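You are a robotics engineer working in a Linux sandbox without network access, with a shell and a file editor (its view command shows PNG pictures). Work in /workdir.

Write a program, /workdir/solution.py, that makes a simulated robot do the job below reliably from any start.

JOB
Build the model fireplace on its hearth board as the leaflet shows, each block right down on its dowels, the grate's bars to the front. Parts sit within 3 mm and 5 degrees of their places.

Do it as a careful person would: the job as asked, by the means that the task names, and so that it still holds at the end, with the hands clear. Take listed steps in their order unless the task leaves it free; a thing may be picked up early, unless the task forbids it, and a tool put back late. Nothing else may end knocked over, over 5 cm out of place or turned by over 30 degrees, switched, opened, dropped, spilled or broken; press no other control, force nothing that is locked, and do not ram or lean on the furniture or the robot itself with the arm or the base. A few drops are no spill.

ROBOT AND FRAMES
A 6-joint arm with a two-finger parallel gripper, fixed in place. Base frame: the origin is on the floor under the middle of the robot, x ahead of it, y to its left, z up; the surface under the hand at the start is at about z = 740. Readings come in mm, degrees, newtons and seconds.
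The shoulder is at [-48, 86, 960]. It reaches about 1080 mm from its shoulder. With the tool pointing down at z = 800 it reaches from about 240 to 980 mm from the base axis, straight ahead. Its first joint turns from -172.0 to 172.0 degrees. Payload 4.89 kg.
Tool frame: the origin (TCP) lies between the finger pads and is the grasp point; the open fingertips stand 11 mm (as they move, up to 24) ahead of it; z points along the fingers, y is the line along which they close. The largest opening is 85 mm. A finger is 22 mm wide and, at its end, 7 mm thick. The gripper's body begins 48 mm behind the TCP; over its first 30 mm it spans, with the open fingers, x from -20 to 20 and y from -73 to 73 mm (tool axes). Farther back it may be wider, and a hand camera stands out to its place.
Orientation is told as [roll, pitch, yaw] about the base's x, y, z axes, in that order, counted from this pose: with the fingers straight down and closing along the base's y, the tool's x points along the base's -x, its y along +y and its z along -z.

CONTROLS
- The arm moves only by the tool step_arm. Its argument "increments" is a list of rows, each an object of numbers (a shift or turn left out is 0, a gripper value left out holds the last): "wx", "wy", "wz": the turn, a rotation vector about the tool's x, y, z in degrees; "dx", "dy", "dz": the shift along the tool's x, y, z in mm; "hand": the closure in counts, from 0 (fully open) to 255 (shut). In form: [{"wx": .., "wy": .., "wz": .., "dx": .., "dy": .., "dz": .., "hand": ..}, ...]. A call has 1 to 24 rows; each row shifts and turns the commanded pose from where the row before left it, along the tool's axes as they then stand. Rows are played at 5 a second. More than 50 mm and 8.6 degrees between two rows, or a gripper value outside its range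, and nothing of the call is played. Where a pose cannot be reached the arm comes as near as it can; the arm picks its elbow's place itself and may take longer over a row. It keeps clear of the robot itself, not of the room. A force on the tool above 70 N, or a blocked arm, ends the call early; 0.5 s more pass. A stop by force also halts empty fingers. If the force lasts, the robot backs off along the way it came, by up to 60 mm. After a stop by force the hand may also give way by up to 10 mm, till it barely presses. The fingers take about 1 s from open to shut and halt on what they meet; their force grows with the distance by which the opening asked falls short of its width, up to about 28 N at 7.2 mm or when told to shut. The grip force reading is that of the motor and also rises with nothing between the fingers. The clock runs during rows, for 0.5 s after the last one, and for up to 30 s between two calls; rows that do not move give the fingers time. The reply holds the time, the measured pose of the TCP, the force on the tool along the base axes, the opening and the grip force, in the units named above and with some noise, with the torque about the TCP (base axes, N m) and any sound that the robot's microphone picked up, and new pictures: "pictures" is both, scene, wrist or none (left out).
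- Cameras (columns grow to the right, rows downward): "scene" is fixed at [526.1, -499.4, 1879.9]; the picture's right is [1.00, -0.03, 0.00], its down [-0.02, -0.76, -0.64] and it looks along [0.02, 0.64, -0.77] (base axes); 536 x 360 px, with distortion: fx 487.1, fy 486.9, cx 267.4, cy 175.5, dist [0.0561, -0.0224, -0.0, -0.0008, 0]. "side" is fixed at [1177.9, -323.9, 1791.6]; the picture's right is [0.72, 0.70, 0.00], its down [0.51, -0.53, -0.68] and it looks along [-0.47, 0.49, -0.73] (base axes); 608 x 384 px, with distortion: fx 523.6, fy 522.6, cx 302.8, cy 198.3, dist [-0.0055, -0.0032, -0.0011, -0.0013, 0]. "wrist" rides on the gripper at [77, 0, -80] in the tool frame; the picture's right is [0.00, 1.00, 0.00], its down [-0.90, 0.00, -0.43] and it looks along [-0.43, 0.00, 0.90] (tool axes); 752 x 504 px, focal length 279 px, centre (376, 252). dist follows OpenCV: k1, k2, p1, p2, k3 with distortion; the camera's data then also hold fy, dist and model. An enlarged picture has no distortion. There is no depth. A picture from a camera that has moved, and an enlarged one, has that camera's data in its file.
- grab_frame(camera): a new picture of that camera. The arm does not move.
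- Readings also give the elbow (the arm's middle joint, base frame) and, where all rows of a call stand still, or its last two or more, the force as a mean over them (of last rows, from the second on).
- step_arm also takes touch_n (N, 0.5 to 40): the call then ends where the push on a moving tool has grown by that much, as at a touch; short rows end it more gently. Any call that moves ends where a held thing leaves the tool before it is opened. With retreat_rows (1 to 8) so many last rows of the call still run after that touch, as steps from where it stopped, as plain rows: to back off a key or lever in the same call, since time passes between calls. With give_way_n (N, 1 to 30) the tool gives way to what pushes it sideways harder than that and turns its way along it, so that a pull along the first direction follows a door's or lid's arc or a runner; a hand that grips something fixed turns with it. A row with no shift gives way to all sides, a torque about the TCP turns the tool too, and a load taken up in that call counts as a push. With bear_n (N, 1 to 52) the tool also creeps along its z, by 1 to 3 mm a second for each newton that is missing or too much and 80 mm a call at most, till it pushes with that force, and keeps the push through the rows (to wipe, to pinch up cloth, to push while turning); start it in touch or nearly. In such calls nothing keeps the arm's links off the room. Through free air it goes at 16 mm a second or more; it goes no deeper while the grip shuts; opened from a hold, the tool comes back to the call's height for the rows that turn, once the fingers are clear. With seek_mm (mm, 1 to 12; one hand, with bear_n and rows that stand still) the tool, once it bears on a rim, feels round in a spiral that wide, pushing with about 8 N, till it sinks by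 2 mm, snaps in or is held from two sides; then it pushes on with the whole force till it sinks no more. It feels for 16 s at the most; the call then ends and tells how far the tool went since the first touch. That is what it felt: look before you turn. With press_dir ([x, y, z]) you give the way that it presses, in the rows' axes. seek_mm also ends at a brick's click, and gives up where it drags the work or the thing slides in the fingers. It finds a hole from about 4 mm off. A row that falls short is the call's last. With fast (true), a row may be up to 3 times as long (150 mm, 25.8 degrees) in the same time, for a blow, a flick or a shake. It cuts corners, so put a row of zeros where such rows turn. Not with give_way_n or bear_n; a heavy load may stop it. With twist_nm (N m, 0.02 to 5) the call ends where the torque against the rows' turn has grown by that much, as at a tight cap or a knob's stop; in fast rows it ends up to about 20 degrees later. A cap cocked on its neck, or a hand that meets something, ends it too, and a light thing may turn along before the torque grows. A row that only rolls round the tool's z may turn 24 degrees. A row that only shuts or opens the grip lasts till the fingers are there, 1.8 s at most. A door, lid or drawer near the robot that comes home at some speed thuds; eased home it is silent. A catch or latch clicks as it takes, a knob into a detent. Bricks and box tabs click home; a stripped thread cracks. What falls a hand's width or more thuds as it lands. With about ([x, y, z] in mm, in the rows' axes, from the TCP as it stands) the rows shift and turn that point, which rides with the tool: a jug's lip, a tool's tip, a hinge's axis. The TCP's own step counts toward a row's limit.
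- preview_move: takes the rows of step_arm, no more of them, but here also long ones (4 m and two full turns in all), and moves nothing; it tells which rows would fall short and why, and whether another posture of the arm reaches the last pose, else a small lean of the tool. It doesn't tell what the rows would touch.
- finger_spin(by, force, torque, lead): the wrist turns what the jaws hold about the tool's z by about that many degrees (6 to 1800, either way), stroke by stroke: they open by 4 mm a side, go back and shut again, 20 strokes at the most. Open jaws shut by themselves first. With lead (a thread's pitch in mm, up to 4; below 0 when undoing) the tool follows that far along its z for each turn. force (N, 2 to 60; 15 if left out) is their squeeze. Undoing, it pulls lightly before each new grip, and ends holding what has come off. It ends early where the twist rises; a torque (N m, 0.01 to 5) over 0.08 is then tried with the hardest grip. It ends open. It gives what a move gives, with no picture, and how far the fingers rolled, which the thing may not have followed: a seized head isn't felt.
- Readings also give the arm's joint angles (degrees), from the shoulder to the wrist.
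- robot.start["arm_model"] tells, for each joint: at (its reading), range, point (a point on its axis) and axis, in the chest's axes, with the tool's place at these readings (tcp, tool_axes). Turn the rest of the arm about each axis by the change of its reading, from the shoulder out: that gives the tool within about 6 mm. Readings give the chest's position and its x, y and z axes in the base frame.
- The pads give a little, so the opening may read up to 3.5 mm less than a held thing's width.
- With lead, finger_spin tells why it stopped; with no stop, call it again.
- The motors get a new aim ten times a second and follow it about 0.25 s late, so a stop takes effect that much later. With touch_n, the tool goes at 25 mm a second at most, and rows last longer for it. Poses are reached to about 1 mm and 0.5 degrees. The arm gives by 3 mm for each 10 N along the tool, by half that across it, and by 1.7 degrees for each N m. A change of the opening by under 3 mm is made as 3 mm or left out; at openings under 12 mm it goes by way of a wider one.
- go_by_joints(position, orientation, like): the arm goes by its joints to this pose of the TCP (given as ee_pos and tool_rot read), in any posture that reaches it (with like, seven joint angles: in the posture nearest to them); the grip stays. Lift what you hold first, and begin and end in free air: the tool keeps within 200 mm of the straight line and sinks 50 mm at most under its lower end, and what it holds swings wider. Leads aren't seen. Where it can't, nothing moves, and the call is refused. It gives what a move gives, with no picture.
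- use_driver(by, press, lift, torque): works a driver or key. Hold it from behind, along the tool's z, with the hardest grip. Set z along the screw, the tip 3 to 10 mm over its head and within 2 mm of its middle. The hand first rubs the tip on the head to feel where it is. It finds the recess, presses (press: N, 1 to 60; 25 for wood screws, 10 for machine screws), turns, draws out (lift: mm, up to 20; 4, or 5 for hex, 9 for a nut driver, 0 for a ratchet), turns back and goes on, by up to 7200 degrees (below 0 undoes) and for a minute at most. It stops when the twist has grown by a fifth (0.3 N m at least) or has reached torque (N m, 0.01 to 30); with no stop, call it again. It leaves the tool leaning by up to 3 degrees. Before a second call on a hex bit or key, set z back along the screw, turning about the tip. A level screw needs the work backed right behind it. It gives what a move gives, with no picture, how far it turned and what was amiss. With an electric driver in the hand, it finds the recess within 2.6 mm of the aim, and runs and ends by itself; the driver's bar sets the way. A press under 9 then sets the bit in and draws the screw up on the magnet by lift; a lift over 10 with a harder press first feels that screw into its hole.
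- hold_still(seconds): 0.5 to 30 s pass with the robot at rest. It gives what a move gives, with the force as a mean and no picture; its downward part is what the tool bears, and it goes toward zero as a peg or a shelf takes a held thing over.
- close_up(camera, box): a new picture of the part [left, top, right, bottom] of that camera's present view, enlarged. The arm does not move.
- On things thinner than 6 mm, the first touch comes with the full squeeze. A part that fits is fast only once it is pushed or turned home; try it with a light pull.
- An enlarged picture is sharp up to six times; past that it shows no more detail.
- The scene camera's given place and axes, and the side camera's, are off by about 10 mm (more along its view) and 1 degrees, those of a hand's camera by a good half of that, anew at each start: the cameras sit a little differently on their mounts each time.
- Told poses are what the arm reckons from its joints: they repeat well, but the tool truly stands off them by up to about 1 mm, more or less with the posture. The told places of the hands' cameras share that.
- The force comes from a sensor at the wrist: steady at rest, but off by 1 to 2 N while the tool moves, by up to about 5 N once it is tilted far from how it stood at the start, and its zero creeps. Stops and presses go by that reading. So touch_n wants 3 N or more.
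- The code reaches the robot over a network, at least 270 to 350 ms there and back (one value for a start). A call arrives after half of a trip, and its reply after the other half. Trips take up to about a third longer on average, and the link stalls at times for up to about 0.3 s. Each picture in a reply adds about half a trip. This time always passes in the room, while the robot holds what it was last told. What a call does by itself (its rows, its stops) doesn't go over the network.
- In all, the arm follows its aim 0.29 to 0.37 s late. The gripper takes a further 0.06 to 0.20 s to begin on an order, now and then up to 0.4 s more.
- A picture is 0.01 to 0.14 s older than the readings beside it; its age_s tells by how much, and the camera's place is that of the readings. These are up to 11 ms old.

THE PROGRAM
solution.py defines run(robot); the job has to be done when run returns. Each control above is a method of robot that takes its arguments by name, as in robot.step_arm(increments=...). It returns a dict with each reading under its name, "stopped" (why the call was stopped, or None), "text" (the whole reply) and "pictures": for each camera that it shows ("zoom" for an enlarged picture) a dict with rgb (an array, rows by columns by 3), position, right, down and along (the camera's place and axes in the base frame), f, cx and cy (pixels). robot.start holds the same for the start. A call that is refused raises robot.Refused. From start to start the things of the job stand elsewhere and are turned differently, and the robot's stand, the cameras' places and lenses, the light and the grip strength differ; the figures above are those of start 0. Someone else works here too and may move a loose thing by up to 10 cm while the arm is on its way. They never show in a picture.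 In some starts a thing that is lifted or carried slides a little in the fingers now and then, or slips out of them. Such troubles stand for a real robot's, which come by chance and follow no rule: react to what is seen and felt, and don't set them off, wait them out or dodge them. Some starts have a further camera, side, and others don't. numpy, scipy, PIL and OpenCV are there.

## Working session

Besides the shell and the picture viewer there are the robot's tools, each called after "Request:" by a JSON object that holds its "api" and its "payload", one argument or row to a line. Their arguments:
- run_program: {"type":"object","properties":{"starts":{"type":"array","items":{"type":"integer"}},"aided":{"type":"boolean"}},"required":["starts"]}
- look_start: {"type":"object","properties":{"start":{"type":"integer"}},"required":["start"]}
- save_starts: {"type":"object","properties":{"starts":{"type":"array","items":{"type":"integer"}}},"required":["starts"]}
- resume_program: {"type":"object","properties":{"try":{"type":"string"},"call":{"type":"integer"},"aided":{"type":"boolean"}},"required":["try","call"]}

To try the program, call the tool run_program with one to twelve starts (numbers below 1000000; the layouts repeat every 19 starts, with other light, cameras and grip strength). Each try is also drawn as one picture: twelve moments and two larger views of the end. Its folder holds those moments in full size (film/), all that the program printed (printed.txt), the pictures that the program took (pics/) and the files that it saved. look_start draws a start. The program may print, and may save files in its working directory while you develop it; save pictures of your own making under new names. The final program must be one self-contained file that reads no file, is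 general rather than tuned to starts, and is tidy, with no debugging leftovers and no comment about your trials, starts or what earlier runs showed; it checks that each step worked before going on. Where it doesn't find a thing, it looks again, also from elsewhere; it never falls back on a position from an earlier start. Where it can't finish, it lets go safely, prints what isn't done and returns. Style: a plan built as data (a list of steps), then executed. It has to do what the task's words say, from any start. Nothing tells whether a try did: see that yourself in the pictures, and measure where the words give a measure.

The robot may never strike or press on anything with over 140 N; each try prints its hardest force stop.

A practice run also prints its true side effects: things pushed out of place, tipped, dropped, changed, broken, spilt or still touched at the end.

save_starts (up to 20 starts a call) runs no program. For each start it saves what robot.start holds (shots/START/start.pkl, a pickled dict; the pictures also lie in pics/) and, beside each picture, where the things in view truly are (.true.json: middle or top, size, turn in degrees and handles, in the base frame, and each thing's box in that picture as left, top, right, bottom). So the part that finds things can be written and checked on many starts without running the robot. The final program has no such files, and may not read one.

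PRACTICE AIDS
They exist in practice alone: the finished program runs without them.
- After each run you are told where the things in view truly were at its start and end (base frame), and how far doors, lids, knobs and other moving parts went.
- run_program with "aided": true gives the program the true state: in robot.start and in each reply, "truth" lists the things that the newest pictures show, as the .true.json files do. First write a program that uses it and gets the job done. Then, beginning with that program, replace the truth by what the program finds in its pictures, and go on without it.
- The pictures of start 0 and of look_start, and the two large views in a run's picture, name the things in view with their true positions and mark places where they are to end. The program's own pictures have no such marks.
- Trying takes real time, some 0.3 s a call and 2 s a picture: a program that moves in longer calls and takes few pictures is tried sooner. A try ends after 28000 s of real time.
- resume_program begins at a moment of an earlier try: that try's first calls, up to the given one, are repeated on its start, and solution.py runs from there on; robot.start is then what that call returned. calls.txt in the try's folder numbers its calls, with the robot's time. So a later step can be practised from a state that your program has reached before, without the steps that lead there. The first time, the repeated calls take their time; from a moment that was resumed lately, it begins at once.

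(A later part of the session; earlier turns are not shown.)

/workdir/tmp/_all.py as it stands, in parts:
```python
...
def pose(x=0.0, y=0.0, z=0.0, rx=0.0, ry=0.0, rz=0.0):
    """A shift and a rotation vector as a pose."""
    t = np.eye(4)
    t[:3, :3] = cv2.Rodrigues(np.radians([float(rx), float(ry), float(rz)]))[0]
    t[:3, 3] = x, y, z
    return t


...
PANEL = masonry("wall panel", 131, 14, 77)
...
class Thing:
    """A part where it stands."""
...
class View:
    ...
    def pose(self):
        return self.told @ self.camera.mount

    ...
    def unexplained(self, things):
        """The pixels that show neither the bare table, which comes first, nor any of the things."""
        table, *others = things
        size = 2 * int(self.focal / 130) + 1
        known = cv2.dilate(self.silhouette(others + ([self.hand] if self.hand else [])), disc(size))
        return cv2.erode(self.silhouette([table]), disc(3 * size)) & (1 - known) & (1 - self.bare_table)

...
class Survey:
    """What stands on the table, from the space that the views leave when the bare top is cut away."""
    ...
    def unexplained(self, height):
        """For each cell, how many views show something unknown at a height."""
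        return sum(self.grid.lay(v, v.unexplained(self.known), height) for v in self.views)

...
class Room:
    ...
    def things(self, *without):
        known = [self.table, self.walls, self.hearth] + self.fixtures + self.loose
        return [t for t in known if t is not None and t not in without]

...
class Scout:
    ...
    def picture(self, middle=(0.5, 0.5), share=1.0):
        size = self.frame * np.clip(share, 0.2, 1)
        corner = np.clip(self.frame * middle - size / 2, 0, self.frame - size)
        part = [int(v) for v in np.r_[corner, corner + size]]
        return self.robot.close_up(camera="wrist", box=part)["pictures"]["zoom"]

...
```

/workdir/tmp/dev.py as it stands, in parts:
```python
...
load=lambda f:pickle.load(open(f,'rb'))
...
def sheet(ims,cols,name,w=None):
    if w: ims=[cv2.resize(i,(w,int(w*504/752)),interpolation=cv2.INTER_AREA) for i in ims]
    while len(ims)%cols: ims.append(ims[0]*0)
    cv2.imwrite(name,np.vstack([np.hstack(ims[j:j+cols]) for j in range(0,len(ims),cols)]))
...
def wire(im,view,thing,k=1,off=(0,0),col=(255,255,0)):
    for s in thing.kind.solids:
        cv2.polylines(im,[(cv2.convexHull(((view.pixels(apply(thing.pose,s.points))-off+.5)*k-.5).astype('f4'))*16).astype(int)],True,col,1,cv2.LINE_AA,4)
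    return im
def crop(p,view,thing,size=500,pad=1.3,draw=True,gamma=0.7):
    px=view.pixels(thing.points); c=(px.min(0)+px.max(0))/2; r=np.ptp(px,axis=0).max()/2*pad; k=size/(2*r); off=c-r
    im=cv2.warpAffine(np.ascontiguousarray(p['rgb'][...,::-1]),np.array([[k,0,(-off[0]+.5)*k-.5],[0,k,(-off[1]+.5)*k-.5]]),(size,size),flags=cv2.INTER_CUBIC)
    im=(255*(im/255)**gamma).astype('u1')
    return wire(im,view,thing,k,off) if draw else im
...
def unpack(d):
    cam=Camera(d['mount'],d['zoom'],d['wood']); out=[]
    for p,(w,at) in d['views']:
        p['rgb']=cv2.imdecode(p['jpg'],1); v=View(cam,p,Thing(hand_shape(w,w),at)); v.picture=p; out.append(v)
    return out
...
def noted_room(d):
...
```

View /workdir/tmp/o.png

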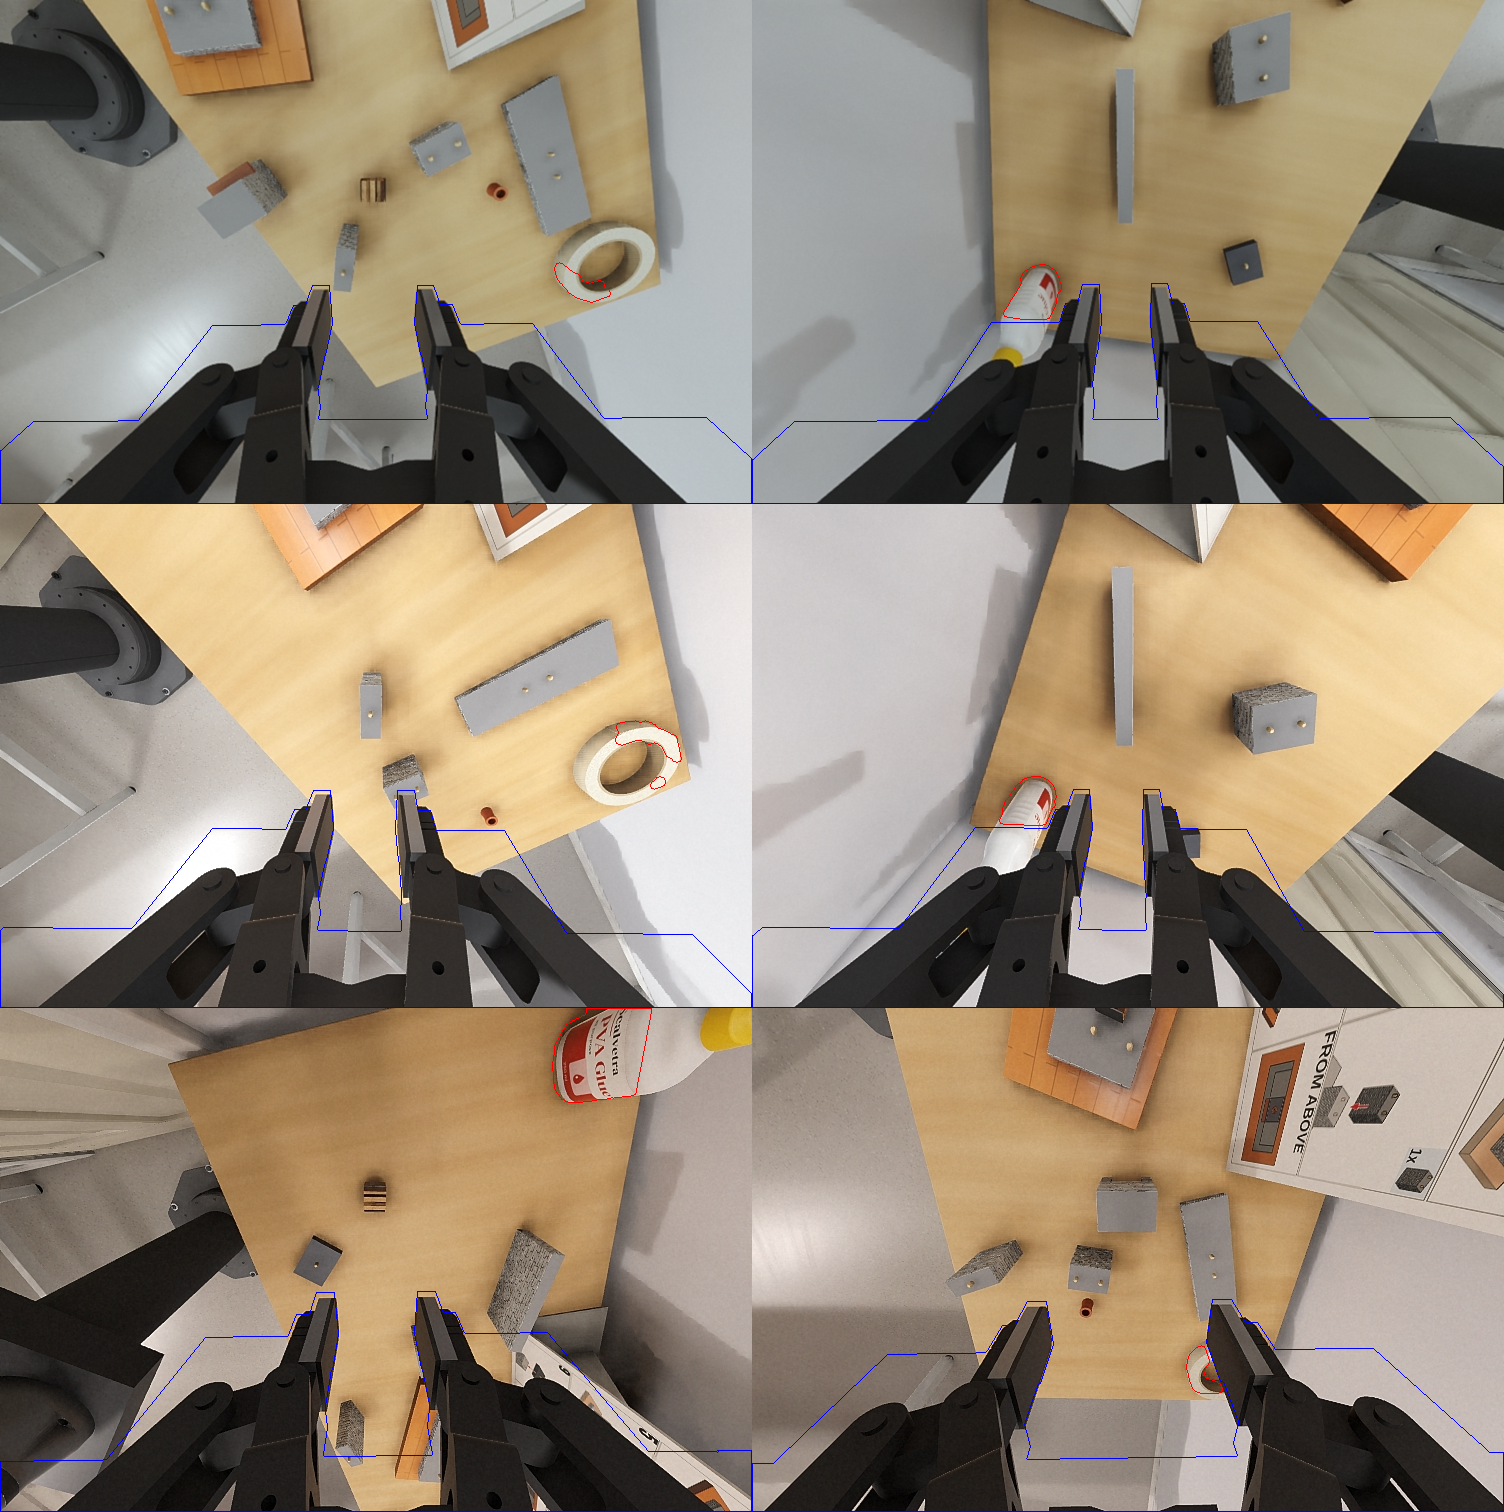

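```bash
cd /workdir && cat > tmp/v5.py <<'E'
exec(open('/workdir/tmp/dev.py').read())
d=load(sys.argv[1]); V=unpack(d); room=noted_room(d); ims=[]
for v in V:
    im=np.ascontiguousarray(v.picture['rgb'][...,::-1]).copy()
    cv2.drawContours(im,cv2.findContours(v.unexplained([t for t in room.things() if t.kind.name!='clutter']),cv2.RETR_LIST,cv2.CHAIN_APPROX_NONE)[0],-1,(0,0,255),2)
    for t in room.fixtures[1:]: wire(im,v,t)
    ims.append(cv2.resize(im,(376,252),interpolation=cv2.INTER_AREA))
sv=Survey(V,[room.table,room.walls,room.hearth]); m=cv2.applyColorMap(np.minimum(sv.heights*2,255).astype('u1'),cv2.COLORMAP_TURBO)[::-1]; m=cv2.resize(m,(752,252),interpolation=cv2.INTER_NEAREST)
while len(ims)%4 not in(0,2): ims.append(ims[0]*0)
ims+=[m[:,:376],m[:,376:]]
sheet(ims,4,'/workdir/tmp/o.png'); print(room.table.kind.size)
E
python3 tmp/v5.py runs/013_start8/n029_survey.pkl
```

```text
(1200.4246826171875, 473.5188903808594, 0)
```

View /workdir/tmp/o.png

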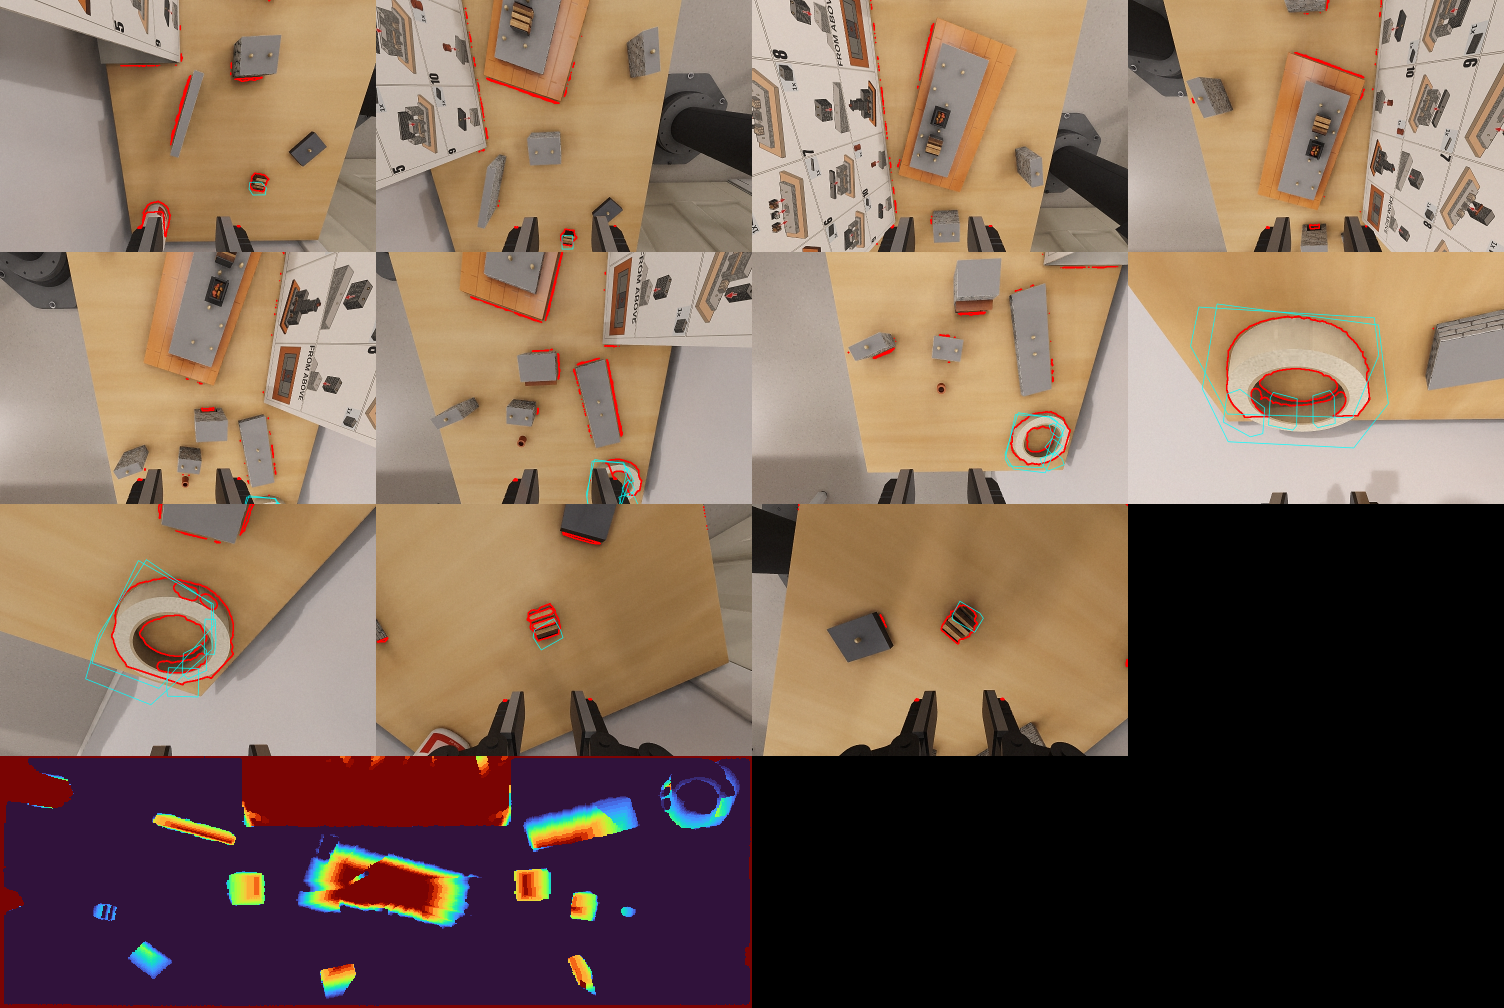

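```bash
cd /workdir && python3 tmp/v5.py runs/013_start1/n079_survey.pkl; grep -n "stop\|wall panel" runs/013_start1/log.txt | head -3;  sed -n '/== wall/,/stop/p' runs/013_start1/log.txt | cut -c1-150
```

```text
(1203.2530517578125, 470.6904296875, 0)
72: 72 c213 == wall panel 1.00 [0.0, -0.0, 0.0, 48.0, 0.0, 75.2, 46.5, 113.0] 
77:    stop c224: stopped in row 7: the held thing left the tool; the commanded pose is now the measured one [-235.  210.   47.]
78: 77 c224 TROUBLE stopped in row 7: the held thing left the tool; the commanded pose is now the measured one 0.00 [] 
 72 c213 == wall panel 1.00 [0.0, -0.0, 0.0, 48.0, 0.0, 75.2, 46.5, 113.0] 
 73 c216 lookout    0.00 [] 
 74 c218 pre        0.78 [-0.2, 1.0, 0.0, 0.0, 0.0, 0.1] true-est(tool) [0.3, 0.9, -0.4] yaw -0 tilt 0
 75 c221 grip       -0.10 [0.0, -0.0, -0.5, -0.1, -0.2, 0.0] 
 76 c222 gripped    0.00 [] true-est(tool) [0.8, 0.1, -0.1] yaw -0 tilt 11
    stop c224: stopped in row 7: the held thing left the tool; the commanded pose is now the measured one [-235.  210.   47.]
```

View /workdir/tmp/o.png

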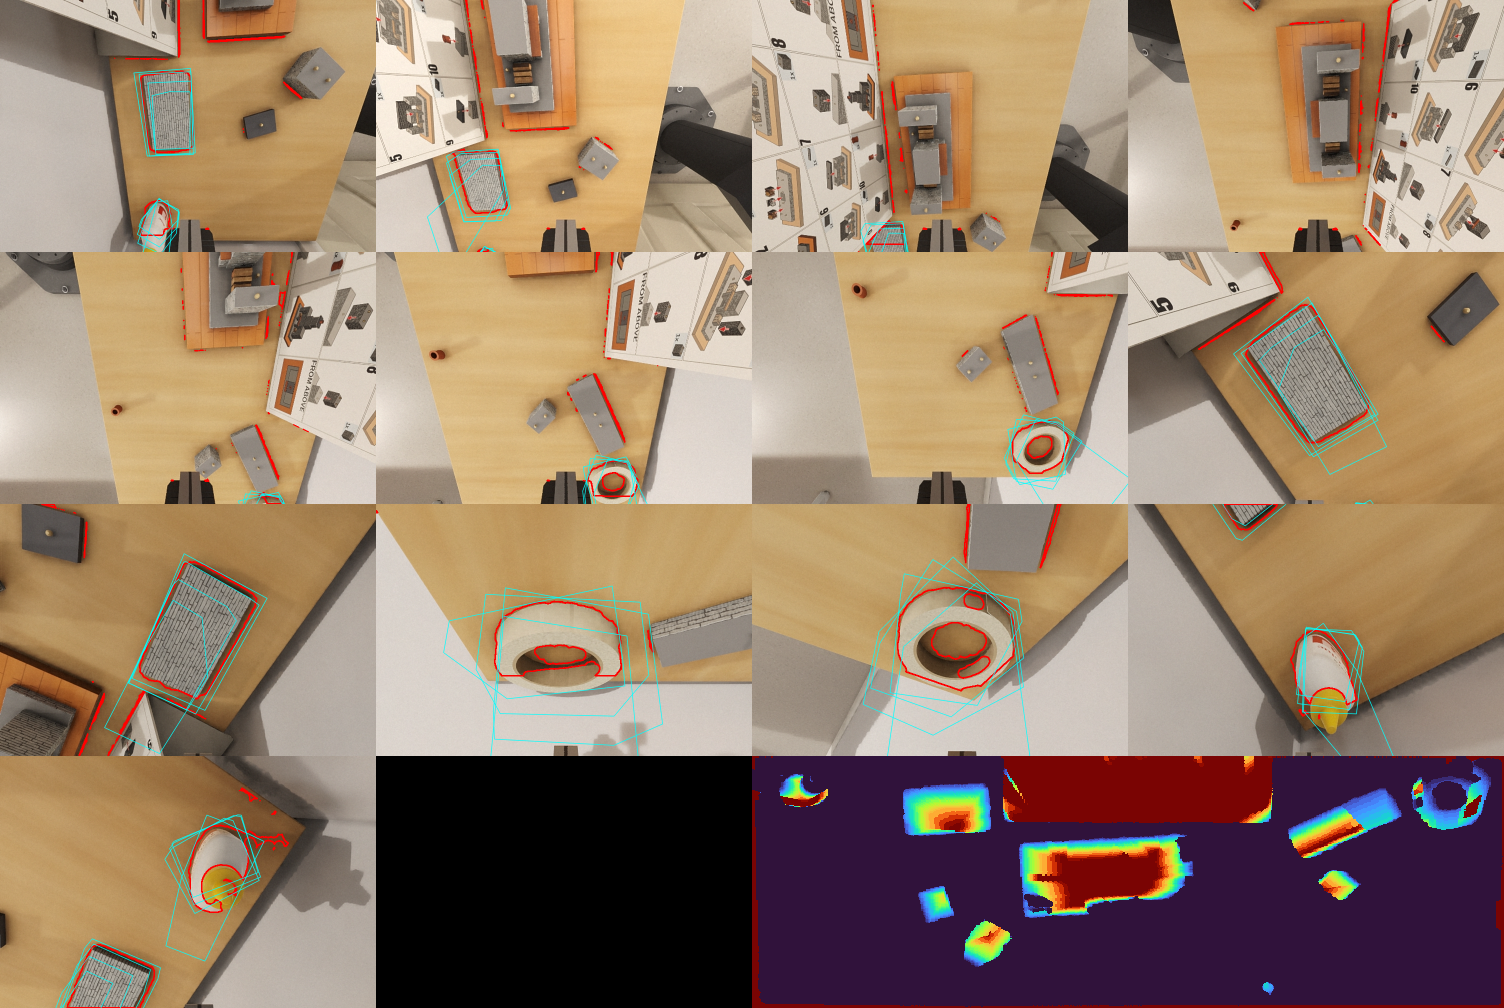

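```bash
cd /workdir && cat > tmp/t14.py <<'E'
exec(open('/workdir/tmp/dev.py').read())
d=load('runs/013_start1/n079_survey.pkl'); V=unpack(d); room=noted_room(d)
print([t for t in d['truth'] if 'panel' in t['name']])
th=Thing(PANEL,pose(535,493,747,rz=-42)@pose(rx=90)@pose(z=-38.5))
ims=[crop(V[k].picture,V[k],th,380,1.15,draw=False) for k in (0,1,7,8)]
T=json.load(open('shots/1/pics/000_scene.true.json')); T=T if isinstance(T,list) else T['things']
print([(t['name'],t.get('size')) for t in T if 'glue' in t['name'] or 'tape' in t['name']])
for k in (11,12,9,10): ims.append(cv2.resize(np.ascontiguousarray(V[k].picture['rgb'][:,124:628,::-1]),(380,380),interpolation=cv2.INTER_AREA))
sheet(ims,4,'tmp/o.png')
for k,(x,y) in [(12,(470,270)),(12,(440,160)),(11,(380,300)),(9,(380,215)),(9,(380,160))]: print(V[k].colour[y-3:y+3,x-3:x+3].mean((0,1)))
E
python3 tmp/t14.py
```

```text
[{'name': 'brick wall panel', 'centre': [535.0, 493.0, 747.0], 'size': [131.0, 14.0, 78.0], 'yaw': -42.0, 'tilt': 90, 'foot_top_z': [740.0, 754.0]}]
[]
[ 0.55 -0.18 -0.34]
[-0.32  0.01 -0.07]
[-0.34 -0.01  0.14]
[-0.25 -0.04  0.12]
[ 0.01 -0.02 -0.02]
```

View /workdir/tmp/o.png

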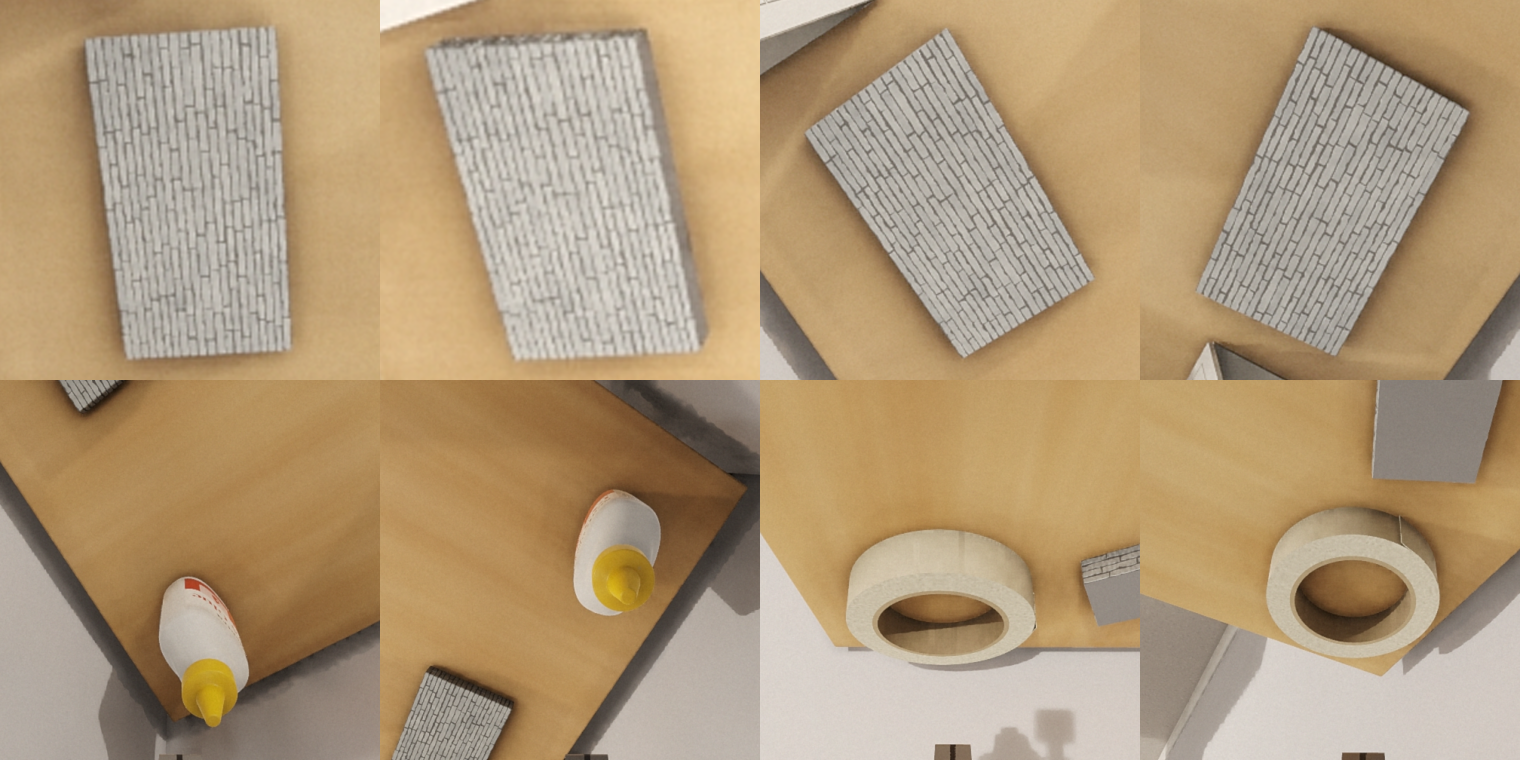

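```bash
cd /workdir && python3 - <<'E'
import glob,pickle
seen={}
for f in glob.glob('runs/013_start*/n*.pkl'):
    if 'survey' in f: continue
    for t in pickle.load(open(f,'rb'))['truth'] or []:
        if t['name'] not in seen or t['tilt']==0: seen[t['name']]=t
for t in seen.values(): print(t['name'],t['size'],t.get('foot_top_z'))
E
```

```text
Traceback (most recent call last):
  File "<stdin>", line 6, in <module>
KeyError: 'tilt'
```

```bash
cd /workdir && python3 - <<'E'
import glob,pickle,collections
seen=collections.defaultdict(set)
for f in glob.glob('runs/013_start*/n*.pkl'):
    if 'survey' in f: continue
    for t in pickle.load(open(f,'rb'))['truth'] or []:
        if t.get('tilt',0)==0 and 'size' in t: seen[t['name']].add((tuple(t['size']),tuple(t.get('foot_top_z',())) if t['centre'][2]>0 else ''))
for n,v in seen.items(): print(n,sorted(v)[:5])
E
cat tmp/exp_wall.py | head -30
```

```text
hearth board [((270.0, 135.0, 44.0), (740.0, 784.0))]
log rack [((30.0, 25.0, 22.0), (740.0, 762.0)), ((30.0, 25.0, 22.0), (777.0, 799.0)), ((30.0, 25.0, 22.0), (806.0, 828.0)), ((30.0, 25.0, 22.0), (806.0, 829.0)), ((30.0, 25.0, 22.0), (807.0, 829.0))]
brick pier [((20.0, 53.0, 84.0), (740.0, 824.0)), ((20.0, 53.0, 84.0), (740.0, 825.0)), ((20.0, 53.0, 84.0), (777.0, 861.0)), ((20.0, 53.0, 84.0), (777.0, 862.0)), ((20.0, 53.0, 84.0), (828.0, 913.0))]
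fire grate [((26.0, 20.0, 21.0), (740.0, 761.0)), ((26.0, 20.0, 21.0), (777.0, 798.0)), ((26.0, 20.0, 21.0), (812.0, 833.0)), ((26.0, 20.0, 21.0), (812.0, 834.0)), ((26.0, 20.0, 21.0), (813.0, 834.0))]
chimney breast [((56.0, 52.0, 78.0), (740.0, 817.0)), ((56.0, 52.0, 78.0), (740.0, 818.0)), ((56.0, 52.0, 78.0), (777.0, 854.0)), ((56.0, 52.0, 78.0), (777.0, 855.0)), ((56.0, 52.0, 78.0), (827.0, 905.0))]
brick wall panel [((131.0, 14.0, 78.0), (740.0, 817.0)), ((131.0, 14.0, 78.0), (740.0, 818.0)), ((131.0, 14.0, 78.0), (777.0, 854.0)), ((131.0, 14.0, 78.0), (777.0, 855.0)), ((131.0, 14.0, 78.0), (790.0, 867.0))]
brick lintel [((172.0, 53.0, 22.0), (740.0, 762.0))]
wide chimney block [((56.0, 48.0, 63.0), (740.0, 803.0))]
slim chimney block [((46.0, 32.0, 63.0), (740.0, 803.0))]
chimney coping [((56.0, 42.0, 19.0), (740.0, 759.0))]
chimney pot [((17.0, 17.0, 23.0), (740.0, 763.0))]
leaflet [((420.0, 136.0, 290.0), (740.0, 1030.0))]
masking tape [((112.0, 112.0, 25.0), (740.0, 765.0))]
glue bottle [((66.0, 42.0, 175.0), (740.0, 915.0))]

def run(robot):
    arm=Arm(robot); T=pose(577,405,740,rz=-45)
    def P(x,y,z,yaw,pitch=0): return T@tool_pose((x,y,z),yaw,pitch)
    def loc(): return np.round(apply(inverse(T),arm.at[:3,3]),1)
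    arm.go(raised(arm.aim,1100-arm.aim[2,3]))
    arm.set_width(0)
    arm.go(P(-370,100,330,90)); arm.go(P(-370,150,300,90,50))
    print('tip',arm.play(arm.line(P(-370,310,300,90,50),6),touch_n=4),loc(),arm.reading['force'])
    arm.go(P(-370,150,300,90,50)); arm.go(P(-370,100,330,90)); arm.go(P(-370,100,330,180))
    for w in (24,63):
        arm.set_width(w); arm.go(P(-370,150,300,180))
        print(w,arm.play(arm.line(P(-370,260,300,180),5),touch_n=4),loc(),arm.reading['force'],arm.reading['torque'])
        robot.close_up(camera='scene',box=[60,0,300,160])
    arm.go(P(-370,100,330,180))
```

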